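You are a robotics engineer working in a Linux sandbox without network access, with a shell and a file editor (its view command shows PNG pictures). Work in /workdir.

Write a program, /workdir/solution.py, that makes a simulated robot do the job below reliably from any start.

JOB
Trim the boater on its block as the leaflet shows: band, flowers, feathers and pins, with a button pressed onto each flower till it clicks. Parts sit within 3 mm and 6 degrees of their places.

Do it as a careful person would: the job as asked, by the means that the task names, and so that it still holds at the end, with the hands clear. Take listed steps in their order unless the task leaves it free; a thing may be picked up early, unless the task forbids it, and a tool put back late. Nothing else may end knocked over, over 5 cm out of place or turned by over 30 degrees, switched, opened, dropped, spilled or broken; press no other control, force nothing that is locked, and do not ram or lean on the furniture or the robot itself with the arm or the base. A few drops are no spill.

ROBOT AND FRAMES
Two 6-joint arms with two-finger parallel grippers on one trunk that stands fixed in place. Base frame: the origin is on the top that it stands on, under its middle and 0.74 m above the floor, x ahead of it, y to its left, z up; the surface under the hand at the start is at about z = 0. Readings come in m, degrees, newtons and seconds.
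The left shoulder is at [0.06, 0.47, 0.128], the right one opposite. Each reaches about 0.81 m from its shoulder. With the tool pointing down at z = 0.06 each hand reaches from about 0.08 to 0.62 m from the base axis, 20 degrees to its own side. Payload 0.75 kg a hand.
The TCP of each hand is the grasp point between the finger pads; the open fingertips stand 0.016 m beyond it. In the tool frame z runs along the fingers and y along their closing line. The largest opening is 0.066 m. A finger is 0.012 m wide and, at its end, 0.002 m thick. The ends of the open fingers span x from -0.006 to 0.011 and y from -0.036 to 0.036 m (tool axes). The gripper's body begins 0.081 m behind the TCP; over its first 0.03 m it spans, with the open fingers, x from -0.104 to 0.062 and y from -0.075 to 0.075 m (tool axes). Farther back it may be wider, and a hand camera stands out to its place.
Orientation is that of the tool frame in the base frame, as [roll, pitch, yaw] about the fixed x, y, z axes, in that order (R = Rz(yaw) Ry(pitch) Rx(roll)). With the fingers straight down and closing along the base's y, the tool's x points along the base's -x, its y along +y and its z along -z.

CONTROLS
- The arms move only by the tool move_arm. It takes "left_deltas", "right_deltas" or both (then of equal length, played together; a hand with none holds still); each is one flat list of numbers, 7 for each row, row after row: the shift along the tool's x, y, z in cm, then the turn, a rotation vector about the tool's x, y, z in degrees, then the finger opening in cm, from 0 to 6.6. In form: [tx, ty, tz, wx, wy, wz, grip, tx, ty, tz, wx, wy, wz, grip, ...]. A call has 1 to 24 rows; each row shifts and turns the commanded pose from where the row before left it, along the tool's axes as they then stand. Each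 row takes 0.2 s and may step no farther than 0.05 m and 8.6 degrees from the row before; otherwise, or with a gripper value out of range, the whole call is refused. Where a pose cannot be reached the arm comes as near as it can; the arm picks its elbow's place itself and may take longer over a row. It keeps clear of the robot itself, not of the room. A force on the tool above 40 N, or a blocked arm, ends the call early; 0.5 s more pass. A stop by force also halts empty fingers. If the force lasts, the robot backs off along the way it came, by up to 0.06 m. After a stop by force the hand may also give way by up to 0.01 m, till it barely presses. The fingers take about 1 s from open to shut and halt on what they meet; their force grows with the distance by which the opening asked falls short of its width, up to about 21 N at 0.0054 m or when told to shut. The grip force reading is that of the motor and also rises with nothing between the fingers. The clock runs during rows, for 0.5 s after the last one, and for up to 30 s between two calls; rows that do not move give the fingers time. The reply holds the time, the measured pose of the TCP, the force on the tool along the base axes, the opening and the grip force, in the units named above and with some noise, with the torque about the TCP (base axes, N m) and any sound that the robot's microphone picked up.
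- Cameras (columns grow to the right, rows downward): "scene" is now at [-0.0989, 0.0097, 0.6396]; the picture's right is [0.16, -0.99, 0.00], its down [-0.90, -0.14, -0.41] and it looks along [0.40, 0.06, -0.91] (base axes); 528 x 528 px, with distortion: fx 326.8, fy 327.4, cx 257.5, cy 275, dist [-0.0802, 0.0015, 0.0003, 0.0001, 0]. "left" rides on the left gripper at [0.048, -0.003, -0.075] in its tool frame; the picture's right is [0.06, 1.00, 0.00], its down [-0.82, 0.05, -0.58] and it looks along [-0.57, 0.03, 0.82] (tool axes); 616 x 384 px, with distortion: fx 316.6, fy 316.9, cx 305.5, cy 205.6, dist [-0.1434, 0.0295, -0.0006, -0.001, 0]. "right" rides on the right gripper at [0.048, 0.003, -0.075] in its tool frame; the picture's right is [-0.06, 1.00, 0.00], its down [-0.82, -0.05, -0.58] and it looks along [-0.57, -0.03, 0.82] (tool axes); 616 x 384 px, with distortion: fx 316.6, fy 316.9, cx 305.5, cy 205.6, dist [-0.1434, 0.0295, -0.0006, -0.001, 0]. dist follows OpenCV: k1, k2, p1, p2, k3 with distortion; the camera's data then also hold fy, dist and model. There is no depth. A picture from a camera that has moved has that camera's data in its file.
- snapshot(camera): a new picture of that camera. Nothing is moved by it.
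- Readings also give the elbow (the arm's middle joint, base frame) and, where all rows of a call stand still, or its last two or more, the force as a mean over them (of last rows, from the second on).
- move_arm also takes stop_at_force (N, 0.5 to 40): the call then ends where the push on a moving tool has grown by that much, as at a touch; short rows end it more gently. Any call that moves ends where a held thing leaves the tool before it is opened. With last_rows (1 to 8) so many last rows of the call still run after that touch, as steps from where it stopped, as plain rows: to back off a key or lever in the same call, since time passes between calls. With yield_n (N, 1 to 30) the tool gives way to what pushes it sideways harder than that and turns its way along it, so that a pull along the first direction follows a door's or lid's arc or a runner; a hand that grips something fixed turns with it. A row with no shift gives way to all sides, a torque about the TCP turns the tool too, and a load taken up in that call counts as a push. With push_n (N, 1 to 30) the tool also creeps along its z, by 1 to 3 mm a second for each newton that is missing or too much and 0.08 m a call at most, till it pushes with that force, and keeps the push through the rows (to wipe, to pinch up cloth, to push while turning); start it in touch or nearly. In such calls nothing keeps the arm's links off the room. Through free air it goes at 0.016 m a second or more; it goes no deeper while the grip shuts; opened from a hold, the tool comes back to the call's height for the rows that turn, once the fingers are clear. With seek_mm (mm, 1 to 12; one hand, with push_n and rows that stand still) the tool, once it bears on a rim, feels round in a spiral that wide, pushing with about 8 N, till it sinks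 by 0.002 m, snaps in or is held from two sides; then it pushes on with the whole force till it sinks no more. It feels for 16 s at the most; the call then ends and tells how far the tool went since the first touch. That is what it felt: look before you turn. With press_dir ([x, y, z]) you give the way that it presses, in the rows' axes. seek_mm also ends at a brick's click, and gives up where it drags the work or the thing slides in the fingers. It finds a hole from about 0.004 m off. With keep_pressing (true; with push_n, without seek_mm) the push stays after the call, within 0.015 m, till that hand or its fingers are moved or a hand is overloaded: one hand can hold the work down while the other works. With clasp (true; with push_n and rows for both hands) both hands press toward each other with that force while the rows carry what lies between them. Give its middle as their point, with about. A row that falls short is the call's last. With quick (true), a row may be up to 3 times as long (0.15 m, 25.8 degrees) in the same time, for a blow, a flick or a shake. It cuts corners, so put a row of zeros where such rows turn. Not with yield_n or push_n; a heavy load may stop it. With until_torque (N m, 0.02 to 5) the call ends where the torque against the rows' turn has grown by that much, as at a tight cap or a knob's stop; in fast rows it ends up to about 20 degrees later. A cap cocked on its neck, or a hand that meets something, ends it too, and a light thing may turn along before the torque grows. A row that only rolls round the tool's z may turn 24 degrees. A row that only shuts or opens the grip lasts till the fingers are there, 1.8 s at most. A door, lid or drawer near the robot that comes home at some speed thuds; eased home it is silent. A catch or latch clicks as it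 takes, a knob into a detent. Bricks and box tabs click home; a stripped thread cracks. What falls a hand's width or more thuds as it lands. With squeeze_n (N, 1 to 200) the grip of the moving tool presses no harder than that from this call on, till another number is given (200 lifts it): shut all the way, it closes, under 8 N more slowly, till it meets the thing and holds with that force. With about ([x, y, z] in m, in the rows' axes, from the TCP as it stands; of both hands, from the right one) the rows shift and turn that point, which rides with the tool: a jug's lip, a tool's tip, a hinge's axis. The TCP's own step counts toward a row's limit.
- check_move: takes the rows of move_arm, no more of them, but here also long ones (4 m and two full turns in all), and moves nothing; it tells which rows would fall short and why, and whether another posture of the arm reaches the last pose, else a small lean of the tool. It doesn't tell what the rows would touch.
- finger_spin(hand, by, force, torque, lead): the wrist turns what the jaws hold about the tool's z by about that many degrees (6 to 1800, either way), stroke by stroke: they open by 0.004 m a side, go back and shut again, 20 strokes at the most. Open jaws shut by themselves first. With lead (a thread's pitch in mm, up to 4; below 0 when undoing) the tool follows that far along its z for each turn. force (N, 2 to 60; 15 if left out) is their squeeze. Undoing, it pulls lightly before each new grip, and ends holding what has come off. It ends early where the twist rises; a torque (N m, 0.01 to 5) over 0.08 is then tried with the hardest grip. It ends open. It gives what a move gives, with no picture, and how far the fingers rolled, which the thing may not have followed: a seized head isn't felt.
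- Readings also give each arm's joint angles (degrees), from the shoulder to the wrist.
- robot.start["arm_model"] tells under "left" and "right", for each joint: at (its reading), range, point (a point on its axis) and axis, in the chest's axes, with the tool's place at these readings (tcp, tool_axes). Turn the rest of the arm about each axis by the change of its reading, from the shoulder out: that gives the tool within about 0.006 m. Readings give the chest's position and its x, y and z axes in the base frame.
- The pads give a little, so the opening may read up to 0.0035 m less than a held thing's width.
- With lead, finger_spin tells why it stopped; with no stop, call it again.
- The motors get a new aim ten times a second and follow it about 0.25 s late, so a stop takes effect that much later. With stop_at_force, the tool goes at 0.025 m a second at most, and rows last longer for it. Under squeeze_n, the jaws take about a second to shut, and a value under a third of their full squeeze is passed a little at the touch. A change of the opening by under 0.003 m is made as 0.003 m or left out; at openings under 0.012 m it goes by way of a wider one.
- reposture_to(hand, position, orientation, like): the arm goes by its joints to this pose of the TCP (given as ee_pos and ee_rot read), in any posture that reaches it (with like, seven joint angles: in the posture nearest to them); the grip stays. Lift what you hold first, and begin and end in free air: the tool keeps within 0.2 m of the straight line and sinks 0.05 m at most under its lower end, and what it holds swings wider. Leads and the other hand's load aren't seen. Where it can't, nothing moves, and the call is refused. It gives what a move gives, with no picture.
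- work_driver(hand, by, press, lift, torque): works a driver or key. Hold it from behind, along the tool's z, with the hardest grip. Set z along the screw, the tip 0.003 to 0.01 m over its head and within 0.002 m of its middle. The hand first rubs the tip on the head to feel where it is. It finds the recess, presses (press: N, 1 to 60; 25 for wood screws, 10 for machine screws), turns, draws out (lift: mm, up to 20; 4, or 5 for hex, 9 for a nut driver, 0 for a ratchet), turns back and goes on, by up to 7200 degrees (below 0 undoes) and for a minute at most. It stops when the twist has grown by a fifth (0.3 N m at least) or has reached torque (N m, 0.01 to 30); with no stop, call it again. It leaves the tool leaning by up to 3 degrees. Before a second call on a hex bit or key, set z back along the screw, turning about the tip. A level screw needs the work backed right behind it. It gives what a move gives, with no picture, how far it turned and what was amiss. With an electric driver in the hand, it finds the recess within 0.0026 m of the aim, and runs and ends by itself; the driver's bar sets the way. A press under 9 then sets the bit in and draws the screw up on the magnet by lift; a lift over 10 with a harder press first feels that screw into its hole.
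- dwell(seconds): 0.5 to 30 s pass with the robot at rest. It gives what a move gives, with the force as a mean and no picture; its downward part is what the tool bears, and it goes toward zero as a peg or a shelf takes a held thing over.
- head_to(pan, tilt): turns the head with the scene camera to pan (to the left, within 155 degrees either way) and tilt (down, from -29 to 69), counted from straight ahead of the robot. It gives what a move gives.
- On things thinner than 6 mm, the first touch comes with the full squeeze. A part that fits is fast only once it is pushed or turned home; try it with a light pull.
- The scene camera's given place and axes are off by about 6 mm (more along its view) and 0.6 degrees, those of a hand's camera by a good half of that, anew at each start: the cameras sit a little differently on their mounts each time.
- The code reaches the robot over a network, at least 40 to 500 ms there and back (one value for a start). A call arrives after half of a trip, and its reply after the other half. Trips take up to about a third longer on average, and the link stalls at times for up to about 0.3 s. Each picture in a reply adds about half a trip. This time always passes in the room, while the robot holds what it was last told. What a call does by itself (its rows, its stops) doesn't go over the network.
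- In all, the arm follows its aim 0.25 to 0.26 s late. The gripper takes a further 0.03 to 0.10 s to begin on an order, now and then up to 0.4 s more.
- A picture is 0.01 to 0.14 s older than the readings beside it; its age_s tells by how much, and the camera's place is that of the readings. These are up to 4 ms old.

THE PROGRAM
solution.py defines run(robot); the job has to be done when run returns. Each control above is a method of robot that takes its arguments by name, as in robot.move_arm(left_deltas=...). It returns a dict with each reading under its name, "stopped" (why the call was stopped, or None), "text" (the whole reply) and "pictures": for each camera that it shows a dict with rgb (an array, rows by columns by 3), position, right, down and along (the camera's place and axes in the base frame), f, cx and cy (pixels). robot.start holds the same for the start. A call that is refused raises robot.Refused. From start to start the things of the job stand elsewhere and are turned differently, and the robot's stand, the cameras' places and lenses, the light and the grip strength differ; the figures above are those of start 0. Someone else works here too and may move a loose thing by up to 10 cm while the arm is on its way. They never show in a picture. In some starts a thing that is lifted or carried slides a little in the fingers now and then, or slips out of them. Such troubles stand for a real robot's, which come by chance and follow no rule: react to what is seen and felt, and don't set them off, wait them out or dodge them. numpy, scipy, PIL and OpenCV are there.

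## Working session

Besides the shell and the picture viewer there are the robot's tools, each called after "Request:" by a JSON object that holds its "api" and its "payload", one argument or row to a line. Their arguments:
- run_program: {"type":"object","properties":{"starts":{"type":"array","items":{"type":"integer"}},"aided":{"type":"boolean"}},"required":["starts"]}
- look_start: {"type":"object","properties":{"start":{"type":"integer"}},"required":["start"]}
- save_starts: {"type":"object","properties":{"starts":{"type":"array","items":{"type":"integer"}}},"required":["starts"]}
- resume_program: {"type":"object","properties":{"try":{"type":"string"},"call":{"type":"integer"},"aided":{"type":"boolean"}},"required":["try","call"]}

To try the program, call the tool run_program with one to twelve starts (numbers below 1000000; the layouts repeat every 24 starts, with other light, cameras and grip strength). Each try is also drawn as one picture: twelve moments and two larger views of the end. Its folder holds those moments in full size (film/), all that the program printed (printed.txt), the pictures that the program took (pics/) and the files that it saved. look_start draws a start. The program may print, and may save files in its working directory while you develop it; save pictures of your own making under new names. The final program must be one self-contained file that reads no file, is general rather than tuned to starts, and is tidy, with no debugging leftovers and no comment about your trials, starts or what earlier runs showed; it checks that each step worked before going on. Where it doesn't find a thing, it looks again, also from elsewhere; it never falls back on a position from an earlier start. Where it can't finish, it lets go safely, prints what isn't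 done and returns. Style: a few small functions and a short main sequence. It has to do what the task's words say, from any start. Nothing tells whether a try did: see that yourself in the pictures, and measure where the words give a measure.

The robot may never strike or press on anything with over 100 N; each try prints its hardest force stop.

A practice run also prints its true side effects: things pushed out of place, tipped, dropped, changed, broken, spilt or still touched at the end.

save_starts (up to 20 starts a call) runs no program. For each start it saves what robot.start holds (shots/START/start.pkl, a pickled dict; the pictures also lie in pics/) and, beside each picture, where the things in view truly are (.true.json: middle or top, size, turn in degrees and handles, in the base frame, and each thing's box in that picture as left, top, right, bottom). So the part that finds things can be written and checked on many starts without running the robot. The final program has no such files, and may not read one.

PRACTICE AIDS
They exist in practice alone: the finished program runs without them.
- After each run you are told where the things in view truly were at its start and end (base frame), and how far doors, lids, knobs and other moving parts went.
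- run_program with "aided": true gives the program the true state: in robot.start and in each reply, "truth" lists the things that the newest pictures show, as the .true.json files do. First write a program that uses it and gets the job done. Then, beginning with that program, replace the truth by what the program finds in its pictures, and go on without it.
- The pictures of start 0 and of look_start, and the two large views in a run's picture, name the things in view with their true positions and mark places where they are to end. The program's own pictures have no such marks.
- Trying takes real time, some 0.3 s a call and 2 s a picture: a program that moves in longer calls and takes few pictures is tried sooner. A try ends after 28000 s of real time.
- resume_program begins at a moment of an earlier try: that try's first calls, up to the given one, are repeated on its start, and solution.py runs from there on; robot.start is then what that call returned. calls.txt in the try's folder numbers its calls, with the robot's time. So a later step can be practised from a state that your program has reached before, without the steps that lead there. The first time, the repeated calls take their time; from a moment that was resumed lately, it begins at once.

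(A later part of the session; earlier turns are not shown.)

```bash
cd /workdir && cat src/d_arm.py && cat dev/hook.py
```

```text
# ---------------------------------------------------------------- things and arms

class Trouble(Exception):
    """A step did not work out; it may be tried again."""


FAR = 60.0


def gaps_to(bodies, points):
    """Distance, up to FAR, from points to the nearest of these pairs of pose and solids."""
    flat = points.reshape(-1, 3)
    gaps, squares = np.full(len(flat), FAR), (flat * flat).sum(1)
    for T, pieces in bodies:
        for solid in pieces:
            middle = apply(T, [solid.middle])[0]
            near = np.flatnonzero(squares - flat @ (2 * middle) < (solid.radius + FAR) ** 2 - middle @ middle)
            if len(near):
                gaps[near] = np.minimum(gaps[near], solid.distance(apply(inv(T), flat[near])))
    return gaps.reshape(points.shape[:-1])


def hides(bodies, view, points):
    """Which of these points of the camera's frame lie behind the bodies."""
    rays = -points / norm(points, axis=1, keepdims=True)
    along = points[:, None] + np.r_[2:30:2, 30:160:6][:, None] * rays[:, None]
    return (gaps_to(bodies, apply(view.pose(), along)) < -0.7).any(1)


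def hand_bodies(T, width):
    return [(T, HAND_SOLIDS)] + [(T @ F, FINGER_SOLIDS) for F in finger_frames(width)]


def hand_points(width):
    return np.vstack(HOUSING + both_fingers(FINGER, width))


class Thing:
    """Something with a believed pose: on the table, or riding on a carrier (an arm or a thing)."""

    def __init__(self, cell, name, shape, pieces):
        self.cell, self.belief, self.name, self.shape, self.solids = cell, cell.belief, name, shape, pieces
        self.cloud = np.vstack([s.points[::1 + len(s.points) // 40] for s in pieces])
        self.carrier = self.pivot = self.offset = None
        cell.things[name] = self

    def put(self, T, sigma, carrier=None, pivot=None):
        """Believe it at T in the carrier's frame, give or take sigma about a pivot."""
        self.carrier, self.pivot = carrier, T if pivot is None else pivot
        self.offset = inv(self.pivot) @ T
        self.belief.fade(self.name, sigma)

    def forget(self):
        self.carrier = self.pivot = None

    def located(self):
        return self.pivot is not None and (not isinstance(self.carrier, Thing) or self.carrier.located())

    def local(self):
        return self.pivot @ from_step(self.belief[self.name]) @ self.offset

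    def pose(self):
        return self.carrier.pose() @ self.local() if self.carrier else self.local()

    def look(self, eye):
        """Its shape as it shows from that point of its own frame."""
        return self.shape


FRICTION = np.array([0.08, 0.65, 0.38, 0.1, 0.1, 0.1])      # how far each joint trails its command
STIFFNESS = np.array([43, 280, 230, 10, 37, 10]) * 17.45    # N mm per degree
PLAY = (0.5,) * 3 + (0.1,) * 3                              # what the model of an arm's errors leaves over


class Arm:
    """Moves the true tool pose: it undoes the believed errors of the readings and joint friction."""

    def __init__(self, cell, side):
        self.cell, self.belief, self.side = cell, cell.belief, side
        self.belief.fade(side, (2,) * 6 + (6,) * 3 + (3.5,) * 3 + (0.4,) * 3)
        self.belief.fade(side + ' play', PLAY)
        self.q = None
        self.read()
        self.command, self.opening = links(side, self.q)[1], 66.0
        self.drag, self.sag = np.zeros(6), np.zeros(6)

    def read(self):
        reply = self.cell.reply
        T = shift(*np.multiply(reply[self.side + '_ee_pos'], 1000))
        T[:3, :3] = Rotation.from_euler('xyz', reply[self.side + '_ee_rot'], degrees=True).as_matrix()
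        q = joints(self.side, T)
        if self.q is not None:
            self.belief.fade(self.side + ' play', PLAY, np.exp(-norm(q - self.q) / 40))
        self.q, self.width = q, 1000 * reply[self.side + '_gripper_width']

    def pose(self, q=None):
        error = self.belief[self.side]
        tool = links(self.side, (self.q if q is None else q) + error[:6])[1]
        return shift(*error[6:9]) @ tool @ from_step(self.belief[self.side + ' play'])

    def aim(self, T):
        """The joint readings at which the tool truly has the pose T."""
        error = self.belief[self.side]
        return joints(self.side, shift(*-error[6:9]) @ T @ from_step(-self.belief[self.side + ' play'])) - error[:6]

    def mount(self):
        s = SIDE[self.side]
        return (shift(48, -3 * s, -74.7) @ turn('z', 90 - 3.45 * s) @ turn('x', -35.1)
                @ from_step(self.belief[self.side][9:]))

    def other(self):
        return next(arm for arm in self.cell.arms if arm is not self)

    def load(self):
        return next((t for t in self.cell.things.values() if t.carrier is self), None)

    def bodies(self):
        elbow = links(self.side, self.q)[0]
        return hand_bodies(self.pose(), self.width) + [(elbow, FOREARM_SOLIDS),
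                                                       (elbow @ turn('y', 90 - self.q[2]), UPPER_ARM_SOLIDS)]

    def snapshot(self):
        picture = self.cell.robot.snapshot(camera=self.side)['pictures'][self.side]
        fingers = both_fingers(FINGER_TIP, self.width) + both_fingers(FINGER_ROOT, self.width)
        return View(self, picture, lambda: self.pose() @ self.mount(), [apply(inv(self.mount()), p) for p in fingers])

    def send(self, poses, **options):
        """Command these poses, in rows that the robot accepts; return why it stopped, if it did."""
        rows = []
        for T in poses:
            whole = to_step(inv(self.command) @ T)
            for left in range(int(max(norm(whole[:3]) / 48, norm(whole[3:]) / 8.3)) + 1, 0, -1):
                step = to_step(inv(self.command) @ T) / left
                self.command = self.command @ from_step(step)
                rows.append([*step[:3] / 10, *step[3:], self.opening / 10])
        for first in range(0, len(rows), 24):
            deltas = [float(v) for row in rows[first:first + 24] for v in row]
            self.cell.note(self.cell.robot.move_arm(**{self.side + '_deltas': deltas}, **options))
            if self.cell.reply['stopped']:
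                self.command, self.drag, self.sag = links(self.side, self.q)[1], np.zeros(6), np.zeros(6)
                return self.cell.reply['stopped']
            if any('out of reach' in key for key in self.cell.reply):
                self.rejoin()
                return 'a pose was out of reach'

    def rejoin(self):
        """A row that falls short leaves the commanded pose unknown, so set it anew where the arm is."""
        self.command, self.drag, self.sag = shift(0, 0, 4) @ links(self.side, self.q)[1], np.zeros(6), np.zeros(6)
        angles = Rotation.from_matrix(self.command[:3, :3]).as_euler('xyz', degrees=True)
        self.cell.note(self.cell.robot.reposture_to(
            hand=self.side, position=(place(self.command) / 1000).tolist(), orientation=angles.tolist(),
            like=list(self.cell.reply[self.side + '_joint angles'])))

    def follow(self, path, push=None, rest=2):
        """Take the joints along a path. In free air, learn from where they come to rest; in touch,
        bear down with `push` newtons."""
        poses, before = [], self.q
        tips = place(self.pose(self.q + np.vstack([np.zeros(6), np.eye(6)])) @ PADS)
        strain = (push or 0) * np.degrees(tips[0, 2] - tips[1:, 2]) / STIFFNESS
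        for q in path:
            self.drag = np.clip(self.drag + (q - before) / 0.2, -1, 1)
            poses.append(links(self.side, q + self.sag + self.drag * FRICTION + strain)[1])
            before = q
        stop = self.send(poses + poses[-1:] * rest)
        if stop:
            raise Trouble(f'the {self.side} arm was stopped: {stop}')
        if push is None:
            self.sag = np.clip(self.sag + before - self.q, -3, 3)

    def line(self, T, pace=10, **options):
        """Move straight to T, by `pace` millimetres a row."""
        start = self.pose()
        step = to_step(inv(start) @ T)
        count = int(max(norm(step[:3]) / pace, norm(step[3:]) / 4)) + 1
        self.follow([self.aim(start @ from_step(step * (k + 1) / count)) for k in range(count)], **options)

    def descend(self, T, tip=place(PADS), within=0.6, slack=0.8, stride=8, along=(0, 0, -1), patience=20):
        """Come to T along a downward direction, with the point `tip` of the tool on course. If
        something holds it back by more than `patience`, return the height that is left."""
        goal, along, owed, sag = apply(T, [tip])[0], np.divide(along, -along[2]), 0.0, self.sag
        for _ in range(45):
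            at = apply(self.pose(), [tip])[0]
            height = at[2] - goal[2]
            aside = norm((goal - max(height, 0) * along - at)[:2])
            if height < slack and (aside < within or height < -4):
                break
            drop = 0 if height < slack else min(max(height / 2, 3.5), height, stride)
            course = goal - max(height - drop, 0) * along
            askew, slanted = to_step(T @ inv(self.pose()))[3:], T[2, 2] > -0.7
            if aside > 4 or drop > 6 or slanted and norm(askew) > 2.5:
                self.line(shift(*course - goal) @ T, 8)
            else:
                self.steer(at, course, drop * along, 0 if slanted else askew[2])
            owed = max(0, owed + drop + apply(self.pose(), [tip])[0, 2] - at[2])
            within += 0.1 * (not drop)
            if owed > min(patience, 6 + drop) or (owed > 3 and self.cell.reply[self.side + '_wrist_force'][2] > 15):
                self.sag = sag
                self.line(self.pose(), push=0)
                break
            sag = self.sag if owed < 1 else sag
        return apply(self.pose(), [tip])[0, 2] - goal[2]

    def steer(self, at, course, sink, yaw):
        """Sink a little, and swing the point that is `at` onto its course. The heavy joints stick
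        and slip, so they only ever sink, and the swing is left to the wrist."""
        now = self.pose()
        wrist = apply(now, [(0, 0, -HAND)])[0]
        error = course - at - sink - np.cross([0, 0, np.radians(yaw)], at - wrist)
        swing = np.degrees([-error[1], error[0]]) / min((at - wrist)[2], -100)
        self.drag[1:3] *= 1 if sink.any() else 0.7
        self.line(shift(*wrist + sink) @ from_step(0.85 * np.r_[0, 0, 0, swing, yaw]) @ shift(*-wrist) @ now, 3)

    def grip(self, opening, **options):
        self.opening = float(np.clip(opening, 0, 66))
        self.send([self.command] * 5, **options)

    def points(self, path, width, load=()):
        """For each set of joint angles, points of the hand with its load, and of the forearm's axis."""
        return (apply(self.pose(path), np.vstack([hand_points(width), *load])),
                apply(links(self.side, path)[0], [[x, 0, 0] for x in range(0, 301, 50)]))

    def travel(self, T, gap=20):
        """Go to T through free air, by the joints."""
        held = self.load()
        bodies, load = self.cell.bodies(self, held), [apply(held.local(), held.cloud)] if held else []

        def clearance(path):
            hand, forearm = self.points(path, max(self.width, self.opening), load)
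            return np.hstack([gaps_to(bodies, hand), hand[..., 2] - 10, gaps_to(bodies, forearm) - 35]).min(1)

        start, goal = self.q, self.aim(T)
        ends, best, corners = clearance(np.array([start, goal])) - 2, -np.inf, None
        if joint_margin(goal) < -3 or ends[1] < -6:
            raise Trouble(f'the {self.side} arm cannot get there')
        for vias in self.detours(start, goal):
            way = [start, *vias, goal]
            path = np.vstack([self.leg(a, b) for a, b in zip(way, way[1:])])
            along = np.cumsum(norm(np.diff(place(self.pose(np.vstack([start, path]))), axis=0), axis=1))
            slack = np.clip(np.minimum(along, along[-1] - along) / 70 - 0.5, 0, 1)
            least = np.minimum(np.interp(along, (0, along[-1]), ends) if along[-1] < 70 else
                               np.where(along < along[-1] / 2, *ends), gap)
            spare = (clearance(path) - least - slack * (gap - least)).min()
            if spare > best:
                best, corners = spare, way
            if best > -1:
                break
        if best < -gap / 2:
            raise Trouble(f'the {self.side} arm finds no free way')
        for a, b in zip(corners, corners[1:]):
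            path, self.sag = np.vstack([a, self.leg(a, b, 32, 7)]), np.zeros(6)
            self.follow([*path[1:-1], *(b + share * (path[-2] - b) for share in (0.4, 0.12, 0))], rest=3)
        if norm(place(T - self.pose())) > 20:
            raise Trouble(f'the {self.side} arm did not get there')

    def leg(self, a, b, pace=15, swing=5):
        """Joint angles from a to b, so close that the tool steps no farther than pace and swing."""
        poses = links(self.side, np.linspace(a, b, 9))[1]
        steps = np.array([to_step(T) for T in inv(poses[:-1]) @ poses[1:]])
        count = int(8 * max(norm(steps[:, :3], axis=1).max() / pace, norm(steps[:, 3:], axis=1).max() / swing)) + 1
        return np.linspace(a, b, count + 1)[1:]

    def detours(self, start, goal):
        """Ever wider ways between two postures: straight, over the top, then at random."""
        yield []
        for height in (110, 150, 190, 230):
            yield [self.raised(q, height) for q in (start, goal)]
        for spread in np.linspace(0.2, 1, 60):
            height, back = rng.uniform(100, 260), rng.uniform(0, 0.25) * spread
            middle = start + rng.uniform(0.2, 0.8) * (goal - start) + spread * rng.normal(0, (20, 15, 15, 10, 10, 30))
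            yield [self.raised(q, height, back) for q in (start, middle, goal)]

    def raised(self, q, height, back=0.0):
        """A posture with the tool at least that high, drawn in by a share `back` or as the reach demands."""
        T = self.pose(q)
        T[2, 3] = max(T[2, 3], height)
        inward = (place(shoulder(self.side)) - place(T)) * [1, 1, 0]
        options = [self.aim(shift(*share * inward) @ T) for share in back + np.arange(0, 0.4, 0.04)]
        best = next((o for o in options if o[2] > 25), options[-1])
        best[3:] += 360 * np.round((q - best)[3:] / 360)
        return np.clip(best, *JOINT_RANGE.T)

    def park(self):
        home = hand_pose((200, 490 * SIDE[self.side], 260), 0)
        if norm(place(home - self.pose())) > 30:
            self.travel(home)


class Cell:
    """The robot, its two arms and what is known of the things on the table."""

    def __init__(self, robot):
        self.robot, self.reply, self.belief, self.things = robot, robot.start, Belief(), {}
        self.belief.fade('scene', (5, 5, 8, 0.6, 0.6, 0.6))
        self.arms = [Arm(self, side) for side in SIDE]
        self.room, self.doubts, self.clicks = None, [], 0

    def __getitem__(self, name):
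        return self.things[name]

    def note(self, reply):
        self.reply = reply
        heard = str(reply.get('heard'))
        self.clicks += heard.count('snap') + heard.count('click') - heard.count('pop')
        for arm in self.arms:
            arm.read()

    def bodies(self, *skip):
        """Poses and solids of the stand, the things and the arms."""
        return ([(np.eye(4), STAND_SOLIDS)]
                + [(t.pose(), t.solids) for t in self.things.values() if t.located() and t not in skip]
                + [body for arm in self.arms if arm not in skip for body in arm.bodies()])

    def snapshot(self, pan=0, tilt=60):
        """A picture from the head, with both arms out of the way."""
        for arm in self.arms:
            arm.park()
        if norm(np.subtract(self.reply['head pan, tilt'], (pan, tilt))) > 1:
            self.note(self.robot.head_to(pan=pan, tilt=tilt))
        return self.head_view(self.robot.snapshot(camera='scene')['pictures']['scene'])

    def head_view(self, picture):
        T = shift(*np.multiply(picture['position'], 1000))
        T[:3, :3] = np.transpose([picture['right'], picture['down'], picture['along']])
        return View(None, picture, lambda: T @ from_step(self.belief['scene']))

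    def see(self, view, thing, least=0.5):
        """Refine the belief with what a view shows of a thing; return the share that was found."""
        shape = thing.look(place(inv(thing.pose()) @ view.pose()))
        return fit(self.belief, view, shape, thing.pose, least, partial(hides, self.bodies(thing, view.camera), view))

    def match(self, view, thing, guesses, sigma, least=0.5, carrier=None):
        """Put a thing at the guessed pose from which it fits the view best; return the share found."""
        shares = []
        for T in guesses if len(guesses) > 1 else ():
            thing.put(T, sigma, carrier)
            shares.append(self.see(view, thing, 2))
        thing.put(guesses[np.argmax(shares or [0])], sigma, carrier)
        return self.see(view, thing, least)



# ======== development hooks
import pickle, os, sys, time as _time, traceback
np.set_printoptions(precision=1, suppress=True, linewidth=200)
LOG=[];SHOTS=[];SPY=None;CELL=None
def say(*a): LOG.append('[%d] '%SPY.n+' '.join(str(x) for x in a))
_print=print
def print(*a): say('PRINT',*a);_print('[%d]'%SPY.n,*a)
class Spy:
    def __init__(s, robot): s.r=robot; s.start=robot.start; s.Refused=robot.Refused; s.log=[]; s.n=0; s.hat=None; s.truth=robot.start.get('truth'); s.last=robot.start
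    def __getattr__(s, name):
        f=getattr(s.r,name)
        def call(**kw):
            out=f(**kw); s.n+=1
            if out.get('truth'):
                s.truth=out['truth'];s.hat=([t for t in s.truth if 'boater' in t['name']] or [s.hat])[0]
                if s.hat and s.hat not in s.truth: s.truth=s.truth+[s.hat]
            if 'time' in out: s.last=out
            s.log.append((s.n,name,kw,{k:v for k,v in out.items() if k not in ('pictures','text')}))
            extra=[l for l in out['text'].split('\n') if not l.startswith(('time','left','right','chest','head','taken','truth','stops so far'))]+[k+': '+str(v) for k,v in out.items() if 'out of reach' in k]
            if out.get('stopped') or (extra and name!='check_move' and name!='snapshot'): say('  !!',name,(out.get('stopped') or '')[:90] or ' | '.join(extra)[:200])
            return out
        return call
def true(t):
    key={'hat':'boater'}.get(t.name,t.name.replace(' flower',' felt') if t.name.endswith('flower') else t.name if 'feather' in t.name else t.name.split()[-1])
    c=[x for x in SPY.truth or [] if (key in x['name'] if key!='pin' else 'hat pin' in x['name'])]
    if t.located(): c.sort(key=lambda x:norm(np.array(x['centre'])*1e3-place(t.pose())))
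    return (np.array(c[0]['centre'])*1e3,c[0]['yaw'],c[0]['tilt']) if c else ()
def where(t):
    if not t.located(): return t.name+' ?'
    T=t.pose();return '%s %s yaw %.1f tilt %.1f'%(t.name,place(T),heading(T),np.degrees(np.arccos(min(T[2,2],1))))+(' TRUE %s %s %s'%true(t) if true(t) else '')
def shot(v):
    SHOTS.append(dict(n=SPY.n,side=v.camera.side if v.camera else 'scene',fits=[],cam=v.pose(),covers=v.covers,focus=v.focus,middle=v.middle,dist=v.dist,poses={t.name:t.pose() for t in CELL.things.values() if t.located()},jpg=cv2.imencode('.jpg',v.rgb.astype(np.uint8),[1,97,cv2.IMWRITE_JPEG_SAMPLING_FACTOR,cv2.IMWRITE_JPEG_SAMPLING_FACTOR_444])[1]));v.shot=SHOTS[-1];return v
def wrap_(owner,name,after):
    f=getattr(owner,name) if owner else globals().get(name)
    if f is None: return
    def g(*a,**k):
        out=f(*a,**k);after(out,*a,**k);return out
    setattr(owner,name,g) if owner else globals().__setitem__(name,g)
wrap_(Arm,'snapshot',lambda v,*a:shot(v));wrap_(Cell,'head_view',lambda v,*a:shot(v))
def _cell(out,c,r):
    global CELL;CELL=c
wrap_(Cell,'__init__',_cell)
_fit=fit
def fit(belief,view,shape,pose,least=0.5,hidden=None):
    T0=inv(view.pose())@pose(); s=_fit(belief,view,shape,pose,least,hidden)
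    if hasattr(view,'shot') and least<2:
        view.shot['fits'].append(dict(shape=[tuple(l) for l in shape],before=T0,after=inv(view.pose())@pose(),share=s,least=least,world=pose())); view.shot['cam']=view.pose()
    return s
def fits():
    return ' '.join('%.2f(%.1f)'%(f['share'],norm(place(f['after']-f['before']))) for f in SHOTS[-1]['fits'])
gi=lambda p,g:[k for k,x in enumerate(p.kind.grips+p.kind.rescues) if x is g][0]
wrap_(None,'survey',lambda o,c,v:say('survey',*[t.name.split()[0][:3]+t.name.split()[-1][0]+('(%d,%d)'%tuple(t.pose()[:2,3]) if t.located() else '?') for t in c.things.values() if not t.carrier]))
wrap_(None,'calibrate',lambda o,a:say('calibrated',a.side,[' '.join('%.2f'%f['share'] for f in s['fits']) for s in SHOTS[-3:]],a.belief[a.side]))
wrap_(None,'glance',lambda o,a,p,*r:say('   glance',a.side[0],fits(),where(p)))
wrap_(None,'check_hold',lambda o,a,p:say('   hold',a.side[0],fits(),where(p),'| in hand',to_step(p.grip.tool@p.local()),'w%.1f'%a.width))
wrap_(None,'at_rest',lambda o,v,p,l:say('   rest',fits(),where(p),'off',to_step(inv(p.goal())@p.pose()) if p.carrier and p.seat.located() else ''))
wrap_(None,'examine',lambda o,p:say(' EXAMINED',where(p)))
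wrap_(None,'find_patch',lambda o,v,p,*r:say('  patch',len(v),o))
wrap_(None,'trace',lambda o,v,p:say('  trace',where(p)))
wrap_(None,'identify',lambda o,v,p,pt:say('  recognised %.2f'%o[0],place(o[1]),'tilt %d'%np.degrees(np.arccos(np.clip(o[1][2,2],-1,1)))))
wrap_(None,'inspect',lambda o,p:say(' inspected',p.name,p.sits()))
wrap_(None,'straighten',lambda o,p:say(' straightened',p.name,p.sits()))
wrap_(None,'first_look',lambda o,a,p:say('   first',a.side[0],fits(),where(p)))
wrap_(None,'choose_grip',lambda o,p,r:say('GRIP',p.name,o.arm.side,gi(p,o.grip),'%.1f'%o.cost))
wrap_(None,'choose_meeting',lambda o,a,p:say(' meeting',gi(p,o.grip),'%.1f'%o.cost,place(o.tool),heading(o.tool)))
wrap_(None,'choose_relay',lambda o,a,p:say(' relay',place(o)))
wrap_(None,'close_on',lambda o,a,p,*r:say(' closed %.1f'%a.width,to_step(p.grip.tool@p.local())))
wrap_(Arm,'descend',lambda o,a,T,*r,**k:say('   descend left %.1f'%o,to_step(inv(T)@a.pose()),SPY.last[a.side+'_wrist_force']))
wrap_(None,'let_go',lambda o,a,p,*r:say(' let go','hat',*true(CELL['hat']),'band',*true(CELL['band'])))
_cc=check_colour
def check_colour(view,f):
    s=Survey(f.cell,view);top=apply(f.pose(), FLOWER_FACE)
    say('   colour',f.name,*['%s %.2f'%(c,s.share(s.like(c,0),top)) for c in PEGS]);_cc(view,f)
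wrap_(None,'press',lambda o,p:say(' pressed'))
def judge():
    hat=true(CELL['hat'])
    if not hat: return
    H=shift(*hat[0][:2])@turn('z',hat[1]+90);out=['hat yaw %d'%(hat[1]+90)]
    MID={'band':(4.4,0,13),'flower':(0,0,5.5),'button':(0,0,7),'pin':(0,0,10.3),'feather':(0,1.4,41.5)}
    for p in CELL.things.values():
        if isinstance(p,Part) and p.grip and true(p):
            G=H@(p.spot if p.seat is CELL['hat'] else CELL['band'].spot@p.spot);c,yaw,tilt=true(p)
            d=c-apply(G,[MID[p.name.split()[-1]]])[0];y=wrap(yaw-heading(G),p.kind.period) if p.kind.period else 0
            out.append('%s%s %.0f,%.0f,%.0f y%.0f t%d%s'%(p.name[0],p.name.split()[-1][:2],*d,y,tilt,' BAD' if norm(d)>3 or np.hypot(y,tilt)>6 else ''))
    print(' | '.join(out))
_run=run
def run(robot):
    global SPY;SPY=spy=Spy(robot);t0=_time.process_time()
    try:
        _run(spy)
        if spy.truth: CELL.snapshot();judge()
    except Exception: print(traceback.format_exc()[-1200:])
    print('calls',spy.n,'pictures',len(SHOTS),'time',spy.last['time'],'cpu %.0f'%(_time.process_time()-t0),'MB',__import__('resource').getrusage(0).ru_maxrss//1024)
    pickle.dump(dict(log=spy.log,shots=SHOTS,start={k:v for k,v in robot.start.items() if k!='pictures'}),open('dump.pk','wb'));open('log.txt','w').write('\n'.join(LOG)+'\n')
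```

```bash
cd /workdir && cat src/f_parts.py src/g_plan.py src/f_strays.py
```

```text
# ---------------------------------------------------------------- parts and how to hold them

# A grip is the tool's pose in the part's frame, where the part is `width` thick. Only a grip that
# `sets` is sure enough for putting the part in its place. From one that is too slanted, the part
# is let go on the table with a `lean`, to be taken anew.
Grip = namedtuple('Grip', 'tool cost opening width squeeze sets lean', defaults=[200, True, 0])
# A patch is a part's most telling spot of colour; without a colour, it has that of the part's name.
Patch = namedtuple('Patch', 'colour middle radius')
# A part looks the same after each `period` of yaw (0 if it is round). Its `tip` meets its place when
# it is still `entry` above it. It is let go `drop` above it, as a part that is pressed on its seat
# jolts the hat, and may end `leeway` degrees off. In the hand, its distance from the camera may be
# mistaken by `illusion`. Each of its `tries` is an offset along and across the camera's sight, and
# how far the hand may be held back. `search` finds it on the table; `rights` are pinches that line it
# up. If it falls, it may come to `tilt` so far, show its `back` and need one of its `rescues` as a grip.
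Kind = namedtuple('Kind', 'shape solids grips patch period tip entry drop leeway illusion tries search rights '
                          'tilt back rescues', defaults=[0, [(0, 0, 20)] * 2, None, (), 180, None, []])
BUTTON_TRIES = [(0, 0, 2.6), (-1.1, 0, 2.6), (1.1, 0, 2.6), (0, 1.1, 2.6), (0, -1.1, 2.6), (0, 0, 20)]
SHAFT_TRIES = [(0, 0, 20), (0, 0, 20), (2.2, 0, 20), (-2.2, 0, 20)]


def pinch(point, yaw, tilt=0, roll=0, short=0):
    return hand_pose(point, yaw, tilt, roll) @ shift(0, 0, -short) @ inv(PADS)


def low_pinches(steepest, *jaws):
    """Grips on a flat thing, with the fingertips just off the ground. Those that lean most reach
    under the brim, but their camera sees too little of where the thing is to set it."""
    leans = (0, 0, 0), (15, 0, 0), (30, 0, 0), (42, 0, 0), (42, 0, 3), (15, 180, 0), (30, 180, 0)
    return [Grip(pinch((-short, 0, 1.5 + 7.8 * np.cos(np.radians(tilt - 40))), 0, tilt, roll),
                 (tilt / 30) ** 2 + roll / 180 + short / 2, *jaws, sets=roll or tilt <= steepest)
            for tilt, roll, short in leans]


def slanted_pinches(height, *jaws):
    """Grips on a flat thing from its edge and from its back."""
    return [Grip(pinch((0, 0, height), 0, tilt, short=3.5), min(tilt / 35, 5.5) ** 2, *jaws, sets=False,
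                 lean=tilt - (52 if tilt < 110 else 72)) for tilt in range(60, 221, 20)]


def side_pinches(height, yaws, *jaws):
    """Grips on a slender thing that lies flat."""
    return [Grip(pinch((0, 0, height), yaw, tilt, short=2.5), tilt / 15, *jaws, sets=tilt < 70, lean=90 * (tilt > 70))
            for yaw in yaws for tilt in (48, 58, 75, 90, 110)]


def wall_pinches(angle):
    """Grips on the band's wall, at that angle from its bow."""
    x, y = np.cos(np.radians(angle)), np.sin(np.radians(angle))
    normal = np.degrees(np.arctan2(y / 72.8, x / 83))
    return [Grip(pinch((83 * x, 72.8 * y, 14), normal + way), 2, 26, 3, sets=False) for way in (90, -90)]


TUBE_GRIPS = [Grip(pinch((-95, 0, 14), 0, tilt, roll), abs(tilt) / 12 + roll / 90, 64, 48, sets=not roll)
              for tilt in (-15, 0, 15, 30) for roll in (0, 180)]
WALL_GRIPS = [grip for angle in (50, 90, 130, 230, 270, 310) for grip in wall_pinches(angle)]
FLOWER_GRIPS = low_pinches(30, 54, 44.7, 3)
PEARL_GRIPS = [Grip(pinch((0, 0, 33), 0, tilt), tilt / 30, 28, 14.5) for tilt in (0, 12, 25)]
VANE_GRIPS = [Grip(shift(0, 2.7, 68) @ turn('x', -4) @ pinch((0, 0, 0), yaw, tilt), 0, 24, 6.3, 10, False)
              for yaw in (0, 180) for tilt in (15, 30, 45, 55)]
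FERRULE_GRIPS = [Grip(pinch((0, 0, 12), yaw, tilt), 0, 22, 10, 4)
                 for yaw in (-120, -90, -60, 45, 90, 105, 120) for tilt in (50, 60)]
KINDS = {
    'band': Kind(BAND, solids(np.vstack([drum(85, 75, 0, BAND_TOP), oval(40, 35, 0)]), BOW, LUGS), TUBE_GRIPS + WALL_GRIPS,
                 Patch('navy', (0, 0, 13), 85), period=360, tip=0, entry=CROWN_TOP - BRIM_TOP, drop=2.5, leeway=0.8,
                 search=Survey.band, rights=TUBE_GRIPS[::2], tilt=45),
    'flower': Kind(FLOWER, solids(lathe((23, 0), (23, 5), (15, FLOWER_TOP))), FLOWER_GRIPS,
                   Patch(None, (0, 0, 5), 20), period=60, tip=0, entry=PEG_TOP - BRIM_TOP, drop=9, leeway=4, illusion=2,
                   search=Survey.flower, rights=FLOWER_GRIPS[:3], back=FLOWER_BACK, rescues=slanted_pinches(4, 54, 44.7, 3)),
    'button': Kind(BUTTON, solids(*BUTTON[0].pieces), low_pinches(15, 28, 18), Patch('gilt', (0, 0, 7), 8), period=0,
                   tip=0, entry=PEG_TOP - BRIM_TOP - FLOWER_TOP, drop=2, leeway=20, illusion=12, tries=BUTTON_TRIES,
                   search=Survey.button, back=BUTTON_BACK, rescues=slanted_pinches(6, 28, 17)),
    'pin': Kind(PIN, solids(PEARL, lathe((4, 0), (3, 28)), SHAFT), PEARL_GRIPS, Patch('gilt', (0, 0, 13), 12), period=0,
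                tip=-SHAFT_LENGTH, entry=SHAFT_LENGTH, drop=8, leeway=6, illusion=12, tries=SHAFT_TRIES,
                tilt=150, rescues=side_pinches(33, [0], 28, 14.5)),
    'feather': Kind(None, solids(FERRULE, np.vstack(VANE), SHAFT), VANE_GRIPS + FERRULE_GRIPS,
                    Patch(None, (0, 2.7, 62), 35), period=360, tip=-SHAFT_LENGTH, entry=SHAFT_LENGTH, drop=8, leeway=3.5,
                    illusion=5, tries=SHAFT_TRIES, rights=VANE_GRIPS, tilt=150,
                    rescues=side_pinches(12, range(0, 360, 30), 22, 10, 4))}


class Part(Thing):
    """A thing that belongs at the pose `spot` on its `seat`; a button also has a flower as its `base`."""

    def __init__(self, cell, name, seat, spot, base=None):
        self.kind = KINDS[name.split()[-1]]
        super().__init__(cell, name, self.kind.shape or PLUMES[name.split()[0]], self.kind.solids)
        self.seat, self.spot, self.grip, self.seen, self.troubles, self.settings = seat, spot, None, False, 0, 0
        self.base, self.known, self.fumbled, self.slim = base, False, False, self.kind.tip != 0 or self.kind.period == 0
        self.colour = self.kind.patch.colour or name.split()[0]
        self.grips, self.turns, self.lost = self.kind.grips, turn('z', np.arange(0, 360, self.kind.period or 30)), None

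    def stray(self):
        """Note that it may from now on lie anyhow, and so may any button that could be taken for it."""
        T = self.pose()
        for part in self.cell.things.values():
            if part is self or self.base and part.shape is self.shape:
                part.lost, part.seen, part.grips = T, False, self.kind.grips + self.kind.rescues
                part.turns = turn('z', np.arange(0, 360, self.kind.period or 15))

    def mark(self, T):
        """Where its patch is if it has the pose T."""
        return apply(T, [self.kind.patch.middle])[0]

    def stands(self):
        """Whether it stands upright on the table."""
        return not self.carrier and abs(self.pose()[2, 3]) < 3 and self.pose()[2, 2] > 0.998

    def goal(self):
        return self.seat.pose() @ self.spot

    def holder(self):
        return self.carrier if isinstance(self.carrier, Arm) else None

    def look(self, eye):
        """Felt and feathers are squashed by the fingers."""
        shape = self.kind.back if eye[2] < 0 and self.kind.back else self.shape
        if self.holder() and self.grip.squeeze < 200:
            return squashed(shape, self.local()[1, :3], np.clip(self.carrier.width / self.grip.width, 0.6, 1))
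        return shape

    def spread(self, sigma):
        """A picture tells nothing of how a button is turned."""
        return sigma * np.where(np.arange(6) < 3, 1, 0.05 if self.kind is KINDS['button'] else 1)

    def rest(self, T, seat):
        """Believe it let go at T on a seat, or on the table. A peg leaves a flower little play."""
        play = 0.4 if seat and self.kind is KINDS['flower'] else 1
        self.put(T, self.spread(np.array([play, play, 1, 2.5, 2.5, 3])), seat)

    def sits(self, way=2.8, angle=None):
        """Whether it is in its place, with a margin for what the cameras cannot tell."""
        if self.carrier is not self.seat:
            return False
        off = inv(self.goal()) @ self.pose()
        yaw = wrap(heading(off), self.kind.period) if self.kind.period else 0
        turned = np.hypot(yaw, np.degrees(np.arccos(min(off[2, 2], 1))))
        return norm(place(off)) < way and turned < (angle or self.kind.leeway + 0.4 * (self.settings - 1))


def leaflet(cell):
    """The things of the job, and its parts in the order of the leaflet's steps. Those that later
    steps may disturb come up a second time, to be checked."""
    hat = Thing(cell, 'hat', hat_shape(PEGS.values()), HAT_SOLIDS)
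    holder = Thing(cell, 'holder', HOLDER, solids(HOLDER_BLOCK))
    for number in range(3):
        Thing(cell, f'easel {number}', EASEL, EASEL_SOLIDS)
    band = Part(cell, 'band', hat, shift(0, 0, BRIM_TOP) @ turn('z', -90))
    flowers = [Part(cell, f'{colour} flower', hat, shift(*peg, BRIM_TOP) @ turn('z', 30)) for colour, peg in PEGS.items()]
    buttons = [Part(cell, f'{flower.name}\'s button', hat, flower.spot @ shift(0, 0, FLOWER_TOP + 1), flower)
               for flower in flowers]
    pins = [Part(cell, name, band, shift(*tube)) for name, tube in zip(('first pin', 'second pin'), PLAIN_TUBES)]
    feathers = [Part(cell, name, band, shift(*tube) @ turn('z', 90))
                for name, tube in zip(('green feather', 'purple feather'), BOW_TUBES[::-1])]
    for part in pins + feathers:
        part.put(shift(HOLES[part.name], 0, HOLDER_TOP), (1, 1, 0.3, 2, 2, 2), holder)
    return [band, *flowers, *buttons, *flowers, band, *(pins + feathers) * 2]
# ---------------------------------------------------------------- choosing poses

STANDOFF, DETOUR, HOPELESS = 70, 5, 60
Choice = namedtuple('Choice', 'cost arm grip tool')


def strain(arm, poses, width, bodies):
    """What each of these tool poses costs an arm, for lack of reach or of room."""
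    q = arm.aim(poses.reshape(-1, 4, 4))
    margin = joint_margin(q)
    cost, able = np.full(len(q), np.inf), margin > 2
    if able.any():
        hand, forearm = arm.points(q[able], width)
        scale = 1 + np.maximum(-hand_points(width)[:, 2], 0) / 50
        hand_gaps, arm_gaps = np.minimum(gaps_to(bodies, hand), hand[..., 2] + 8), gaps_to(bodies, forearm) - 35
        gaps, blocked = np.hstack([hand_gaps / scale, arm_gaps / 4]), np.hstack([hand_gaps, arm_gaps]).min(1) < -3
        clutter = (clutter_gaps(arm.cell, hand) / scale).min(1)
        cost[able] = (np.maximum(25 - margin[able], 0) / 10) ** 2 + (np.maximum(5 - gaps.min(1), 0) / 1.8) ** 2
        cost[able] += np.maximum(6 - clutter, 0) + norm(q[able] - arm.q, axis=1) / 200 + HOPELESS * blocked
    return cost.reshape(poses.shape[:-2])


def access(arm, part, grip, tools, rise, *skip):
    """What it costs to hold a part at each of these tool poses, to come there and to leave. A part
    comes out of a seat by a `rise`, and off the table along the fingers."""
    bodies = arm.cell.bodies(*arm.cell.arms, part, *skip)
    back = [tools @ shift(0, 0, -way) for way in (0, 12, 30, STANDOFF)]
    up = [shift(0, 0, way) @ tools for way in (rise / 2, rise + 30) if rise]
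    cost = strain(arm, np.array(back + up), grip.opening, bodies).max(0) + grip.cost
    if not rise:
        cloud = apply(np.array(back[1:3]) @ inv(grip.tool), part.cloud)
        cost += 2 * np.maximum(1 - gaps_to(bodies, cloud).min((0, 2)), 0)
    return cost


def ways_to_hold(part, T, rise, arms, grips, jitter=0):
    """For each arm and grip, the best way to hold a part that has the pose T, or each of a column of poses."""
    choices = []
    for arm in arms:
        for grip in grips:
            tools = part.turns @ grip.tool
            costs = np.atleast_2d(access(arm, part, grip, T @ tools, rise)).max(0) + jitter * rng.random(len(tools))
            choices.append(Choice(costs.min(), arm, grip, tools[costs.argmin()]))
    return choices


def cheapest(choices, what):
    best = min(choices, key=lambda choice: choice.cost, default=None)
    if best is None or best.cost > HOPELESS:
        raise Trouble(f'there is no way to {what}')
    return best


def ways_to_set(part):
    choices = ways_to_hold(part, part.goal(), part.kind.entry, part.cell.arms, part.grips)
    return [choice if choice.grip.sets else choice._replace(cost=np.inf) for choice in choices]


def crowding(one, other):
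    """What it costs to have both hands on a part, with these grips."""
    tools = np.array([other.tool @ shift(0, 0, -way) for way in (0, STANDOFF / 2, STANDOFF)])
    gap = gaps_to(hand_bodies(one.tool, one.opening), apply(tools, hand_points(other.opening))).min()
    return (max(25 - gap, 0) / 4) ** 2


def onward(part, settings):
    """For each arm and grip, the cost of getting the part to its place from there: at once, or
    after it was taken anew. A part that can stand is set down for that, the others are handed over."""
    def anew(way, other):
        if part.kind.tip and not way.grip.lean:
            return crowding(way.grip, other.grip) if other.arm is not way.arm else np.inf
        return 0

    able = [other for other in settings if other.cost < HOPELESS]
    return [min([way.cost] + [DETOUR + other.cost + anew(way, other) for other in able]) for way in settings]


def choose_grip(part, rest):
    rise = part.kind.entry if part.carrier else 0
    choices = ways_to_hold(part, part.pose(), rise, part.cell.arms, part.grips, 2 * part.troubles)
    return cheapest([c._replace(cost=c.cost + more) for c, more in zip(choices, rest)], f'take the {part.name}')


def choose_relay(arm, part):
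    """A free place on the table where this arm can leave a part for a better grip."""
    cell, grip = part.cell, part.grip
    lean = from_step(np.r_[0, 0, 0, grip.lean * grip.tool[:3, 1]])
    height = max(-apply(lean, part.cloud)[:, 2].min(), 12 - apply(lean @ grip.tool, np.vstack(HOUSING))[:, 2].min())
    spots = np.vstack([shift(*point) @ turn('z', range(0, 360, 30)) @ lean
                       for point in block((70, 400), (-210, 360), (height, height), 30)])
    cloud = apply(spots, part.cloud)
    room = np.minimum(gaps_to(cell.bodies(*cell.arms, part), cloud), clutter_gaps(cell, cloud)).min(1)
    costs = norm(place(spots) - (130, 0, 0), axis=1) / 50 + (np.maximum((55 if grip.lean else 35) - room, 0) / 8) ** 2
    costs += 2 * part.troubles * rng.random(len(costs))
    spots, costs = spots[np.argsort(costs)[:900]], np.sort(costs)[:900]
    costs += access(arm, part, grip, spots @ grip.tool, 0) - grip.cost
    best, choices = min(ways_to_set(part), key=lambda way: way.cost), []
    for k in np.argsort(costs)[:60]:
        take = 0 if grip.lean else ways_to_hold(part, spots[k], 0, [best.arm], [best.grip])[0].cost
        choices.append(Choice(costs[k] + min(take, HOPELESS / 2), arm, grip, spots[k]))
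    return cheapest(choices, f'set the {part.name} down').tool


def choose_meeting(giver, part):
    """Where to hold out a part, and the other hand's grip on it."""
    taker, bodies, choices = giver.other(), part.cell.bodies(*part.cell.arms, part), []
    places = np.array([shift(x, y, z) @ turn('z', yaw) for x in (150, 200, 250) for y in (-60, 0, 60)
                       for z in (130, 170) for yaw in range(0, 360, 15)])
    held = inv(part.local())
    giving = strain(giver, np.array([places @ held @ shift(0, 0, -way) for way in (0, STANDOFF)]), 24, bodies).max(0)
    for way in ways_to_set(part):
        if way.arm is taker and way.cost < HOPELESS:
            tools = np.array([way.grip.tool @ shift(0, 0, -back) for back in (0, STANDOFF)])
            costs = giving + strain(taker, places @ tools[:, None], way.grip.opening, bodies).max(0)
            cost = costs.min() + way.cost + crowding(part.grip, way.grip)
            choices.append(Choice(cost, taker, way.grip, places[costs.argmin()]))
    return cheapest(choices, f'hand the {part.name} over')


def vantages(point, distance, yaws, tilts):
    """Tool poses whose camera sees a point past the fingertips."""
    ahead = np.array([48, 0, -75]) + distance * np.array([-0.34, 0, 0.94])
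    return np.array([hand_pose(point, yaw, tilt) @ shift(*-ahead) for yaw in yaws for tilt in tilts])


def view_from(arms, point, distance, yaw=None, tilt=15, opening=66, shunned=()):
    """Take a picture of a point with a hand camera, about from that side, with that lean and
    not from near the shunned places."""
    cell, choices = arms[0].cell, []
    yaws, tilts = np.arange(-180, 180, 20), np.arange(0, 46, 15)
    poses = vantages(point, distance, yaws, tilts)
    wish = (abs(wrap(yaws - (yaws if yaw is None else yaw)))[:, None] / 20 + abs(tilts - tilt) / 15).ravel()
    for arm in arms:
        bodies = cell.bodies(*cell.arms)
        costs = wish + 5 * strain(arm, shift(0, 0, -20) @ poses, 66, bodies)
        for eye in shunned:
            costs += 25 * np.exp(-(norm(place(poses @ arm.mount()) - eye, axis=1) / (0.35 * distance)) ** 2)
        choices.append(Choice(costs.min(), arm, None, poses[costs.argmin()]))
    _, arm, _, T = cheapest(choices, 'look there')
    arm.other().park()
    arm.opening = opening
    arm.travel(T, 30)
    return arm.snapshot()
# ---------------------------------------------------------------- parts that lie anyhow

def find_patch(views, part, near, heights, least):
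    """The point at which the views agree best on a part's patch of colour, the nearer to `near` the better."""
    surveys, radius, point = [Survey(part.cell, view) for view in views], part.kind.patch.radius, None
    images = [survey.patch(part) for survey in surveys]
    inside, around = stencils(ring(0, radius), ring(radius + 6, radius + 14), radius + 14)[0]
    doubts = sum(norm(GROUND - doubt[:2], axis=-1) < radius + 10 for doubt in part.cell.doubts)
    weight = IN_REACH * 0.4 ** doubts / (1 + (norm(GROUND - near[:2], axis=-1) / 150) ** 2)
    bodies, filler = part.cell.bodies(*part.cell.arms, part), np.ones((1 + radius // 5 * 2,) * 2)
    for height in heights:
        plan = np.mean([cv2.morphologyEx(survey.plan(image, height), cv2.MORPH_CLOSE, filler)
                        for survey, image in zip(surveys, images)], 0)
        score = weight * cv2.filter2D(plan ** 2, -1, inside / inside.sum() - around / around.sum())
        best = np.r_[GROUND.reshape(-1, 2)[score.argmax()], height]
        if score.max() > least and (len(views) == 1 or gaps_to(bodies, best + [(0, 0, 0), (0, 0, 5)]).min() > -3):
            least, point = score.max(), best
    return point


def edges_at(view, part, T):
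    relative = inv(view.pose()) @ T
    return outline(view, part.look(place(inv(relative))), relative)


def promise(views, part, T, reach):
    """How well a part's outlines meet the edges in the views if it is moved a little from T, and where to."""
    total, count = 0, 1
    for view in views:
        edges = edges_at(view, part, T)
        if len(edges.points) > 7:
            pixels, score = best_shift(view, edges, np.eye(2) * reach ** 2)
            T = shift(*view.pose()[:3, :2] @ (pixels / view.focus * edges.points[:, 2].mean())) @ T
            total, count = total + score * len(edges.points), count + len(edges.points)
    return total / np.sqrt(count), T


def support(views, part, T, tilting):
    """Fit a part to the views from the pose T; return how well they bear that out, the share found and the pose."""
    part.put(T, (3, 3, 3, tilting, tilting, 10))
    shares = []
    for view in views * 2:
        part.belief.loosen(part.name, (1, 1, 1, 0, 0, 0))
        shares.append(part.cell.see(view, part, 0.4))
    shares = np.array(shares[len(views):])
    bodies = part.cell.bodies(*part.cell.arms, part)
    outlines = [np.reshape(edges_at(view, part, part.pose()).points, (-1, 3)) for view in views]
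    counts = np.array([np.sum(~hides(bodies, *seen)) for seen in zip(views, outlines)]) * (shares > 0)
    share = shares @ counts / (counts.sum() + 1)
    return (share - 0.4) * np.sqrt(counts.sum()) * (1 if tilting > 1 else 1.12), share, part.pose()


def recognise(views, part, point):
    """The best support for a part whose patch is about at that point. All attitudes are tried, at random
    and then more finely. It must rest on something; in doubt, it stands upright."""
    def merit(trial):
        cloud = apply(trial[-1], part.cloud)
        gap = min(gaps_to(bodies, cloud).min(), cloud[:, 2].min())
        astray = norm(part.mark(trial[-1]) - point) / (radius + 10)
        return trial[0] / (1 + astray ** 2 + (gap / (20 if gap > 0 else 10)) ** 2)

    def likeliest(poses, count, reach=0):
        trials = [promise(views, part, T, reach + 2 + radius / 8) for T in poses]
        return [T for _, T in sorted(trials, key=merit, reverse=True)[:count]]

    there, bodies = shift(*point), part.cell.bodies(*part.cell.arms, part)
    middle, radius = shift(*part.kind.patch.middle), part.kind.patch.radius
    tilts = np.degrees(np.arccos(rng.uniform(np.cos(np.radians(part.kind.tilt)), 1, 400)))
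    anyhow = turn('z', rng.uniform(0, 360, 400)) @ turn('y', tilts) @ turn('z', rng.uniform(0, 360, 400))
    poses = likeliest(there @ anyhow @ inv(middle), 10)
    finer = [T @ middle @ from_step(np.r_[0, 0, 0, rng.normal(0, 8, 3)]) @ inv(middle) for T in poses * 12]
    level = there @ turn('z', np.arange(0, part.kind.period or 1, 6)) @ inv(middle)
    guesses = [(T, 12) for T in poses[:5] + likeliest(finer, 5)] + [(T, 0.1) for T in likeliest(level, 2, 5)]
    best = max((support(views, part, *guess) for guess in guesses), key=merit)
    return merit(best), *best[1:]


def sift_band(views, band, near, count=2000):
    """Likely poses of the band, each with its score: random poses that lean on something near where it
    was are sifted, ever more finely, for how much of the wall falls on navy and of the bow on red."""
    def colours(view, image, points):
        pixels = view.project(apply(poses, points)).astype(np.float32)
        return cv2.remap(image, pixels, None, cv2.INTER_LINEAR, borderValue=(0.25, 0.25)).mean(1)

    images = []
    for search in [Survey(band.cell, view) for view in views]:
        free = search.free(*HAT_SOLIDS, *EASEL_SOLIDS)[..., None]
        images.append(np.where(free, np.dstack([search.ribbon(), search.like('red')]), 0.25))
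    for _ in range(4):
        lean, tilt = rng.uniform(0, 360, count), rng.uniform(0, band.kind.tilt, count)
        poses = turn('z', lean) @ turn('y', tilt) @ turn('z', rng.normal(heading(near), 25, count) - lean)
        poses[:, :3, 3] = np.c_[rng.normal(near[:2, 3], 40, (count, 2)), rng.uniform(0, 80, count)]
        for spread in 10 * 0.8 ** np.arange(9):
            score = 0
            for view, image in zip(views, images):
                image = cv2.GaussianBlur(image, None, 0.5 + spread / 2 * view.focus[0] / norm(place(view.pose() - near)))
                score = score + colours(view, image, WALL)[:, 0] + 0.3 * colours(view, image, KNOT)[:, 1]
            score *= (poses[:, 2, 2] > 0.7) & (abs(apply(poses, WALL)[..., 2].min(1) - 18) < 21)
            best, steps = poses[np.argsort(-score)[:count // 10]], rng.normal(0, spread, (6, count))
            poses = np.repeat(best, 10, 0) @ turn('x', steps[3] / 2) @ turn('y', steps[4] / 2) @ turn('z', steps[5])
            poses[:, :3, 3] += steps[:3].T / 1.5
        yield score.max() / len(views), best[0]


def trace(view, part):
    """Put a part that has gone astray roughly where one view shows it, if that is near where it was lost."""
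    found = part.pose() if part.located() else None
    part.forget()
    if part.shape is BAND:
        score, T = max(sift_band([view], part, part.lost), key=itemgetter(0))
        found = T if score > 0.33 and found is None else found
    else:
        point = find_patch([view], part, part.mark(part.lost), [BRIM_TOP], 0.1)
        if point is not None:
            ray = np.vstack([view.on_plane(view.project([point]), height) for height in range(110, 0, -5)])
            met = np.minimum(gaps_to(part.cell.bodies(*part.cell.arms), ray), ray[:, 2]) < 6
            found = shift(*ray[met.argmax()] - part.mark(part.lost)) @ part.lost
    if found is not None:
        part.put(found, (5, 5, 5, 5, 5, 5))


def identify(views, part, T):
    """How a part lies near T, by several views: the share of its outlines that shows, and its pose."""
    if part.shape is BAND:
        return max((support(views, part, guess, 6) for _, guess in sift_band(views, part, T)), key=itemgetter(0))[1:]
    point, best = find_patch(views, part, part.mark(T), range(5, 130, 5), 0.04), (0, 0, T)
    for spread in (0, 5, 5):
        if point is not None and best[1] < 0.8:
            best = max(best, recognise(views, part, rng.normal(point, spread)), key=itemgetter(0))
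    return best[1:]
```

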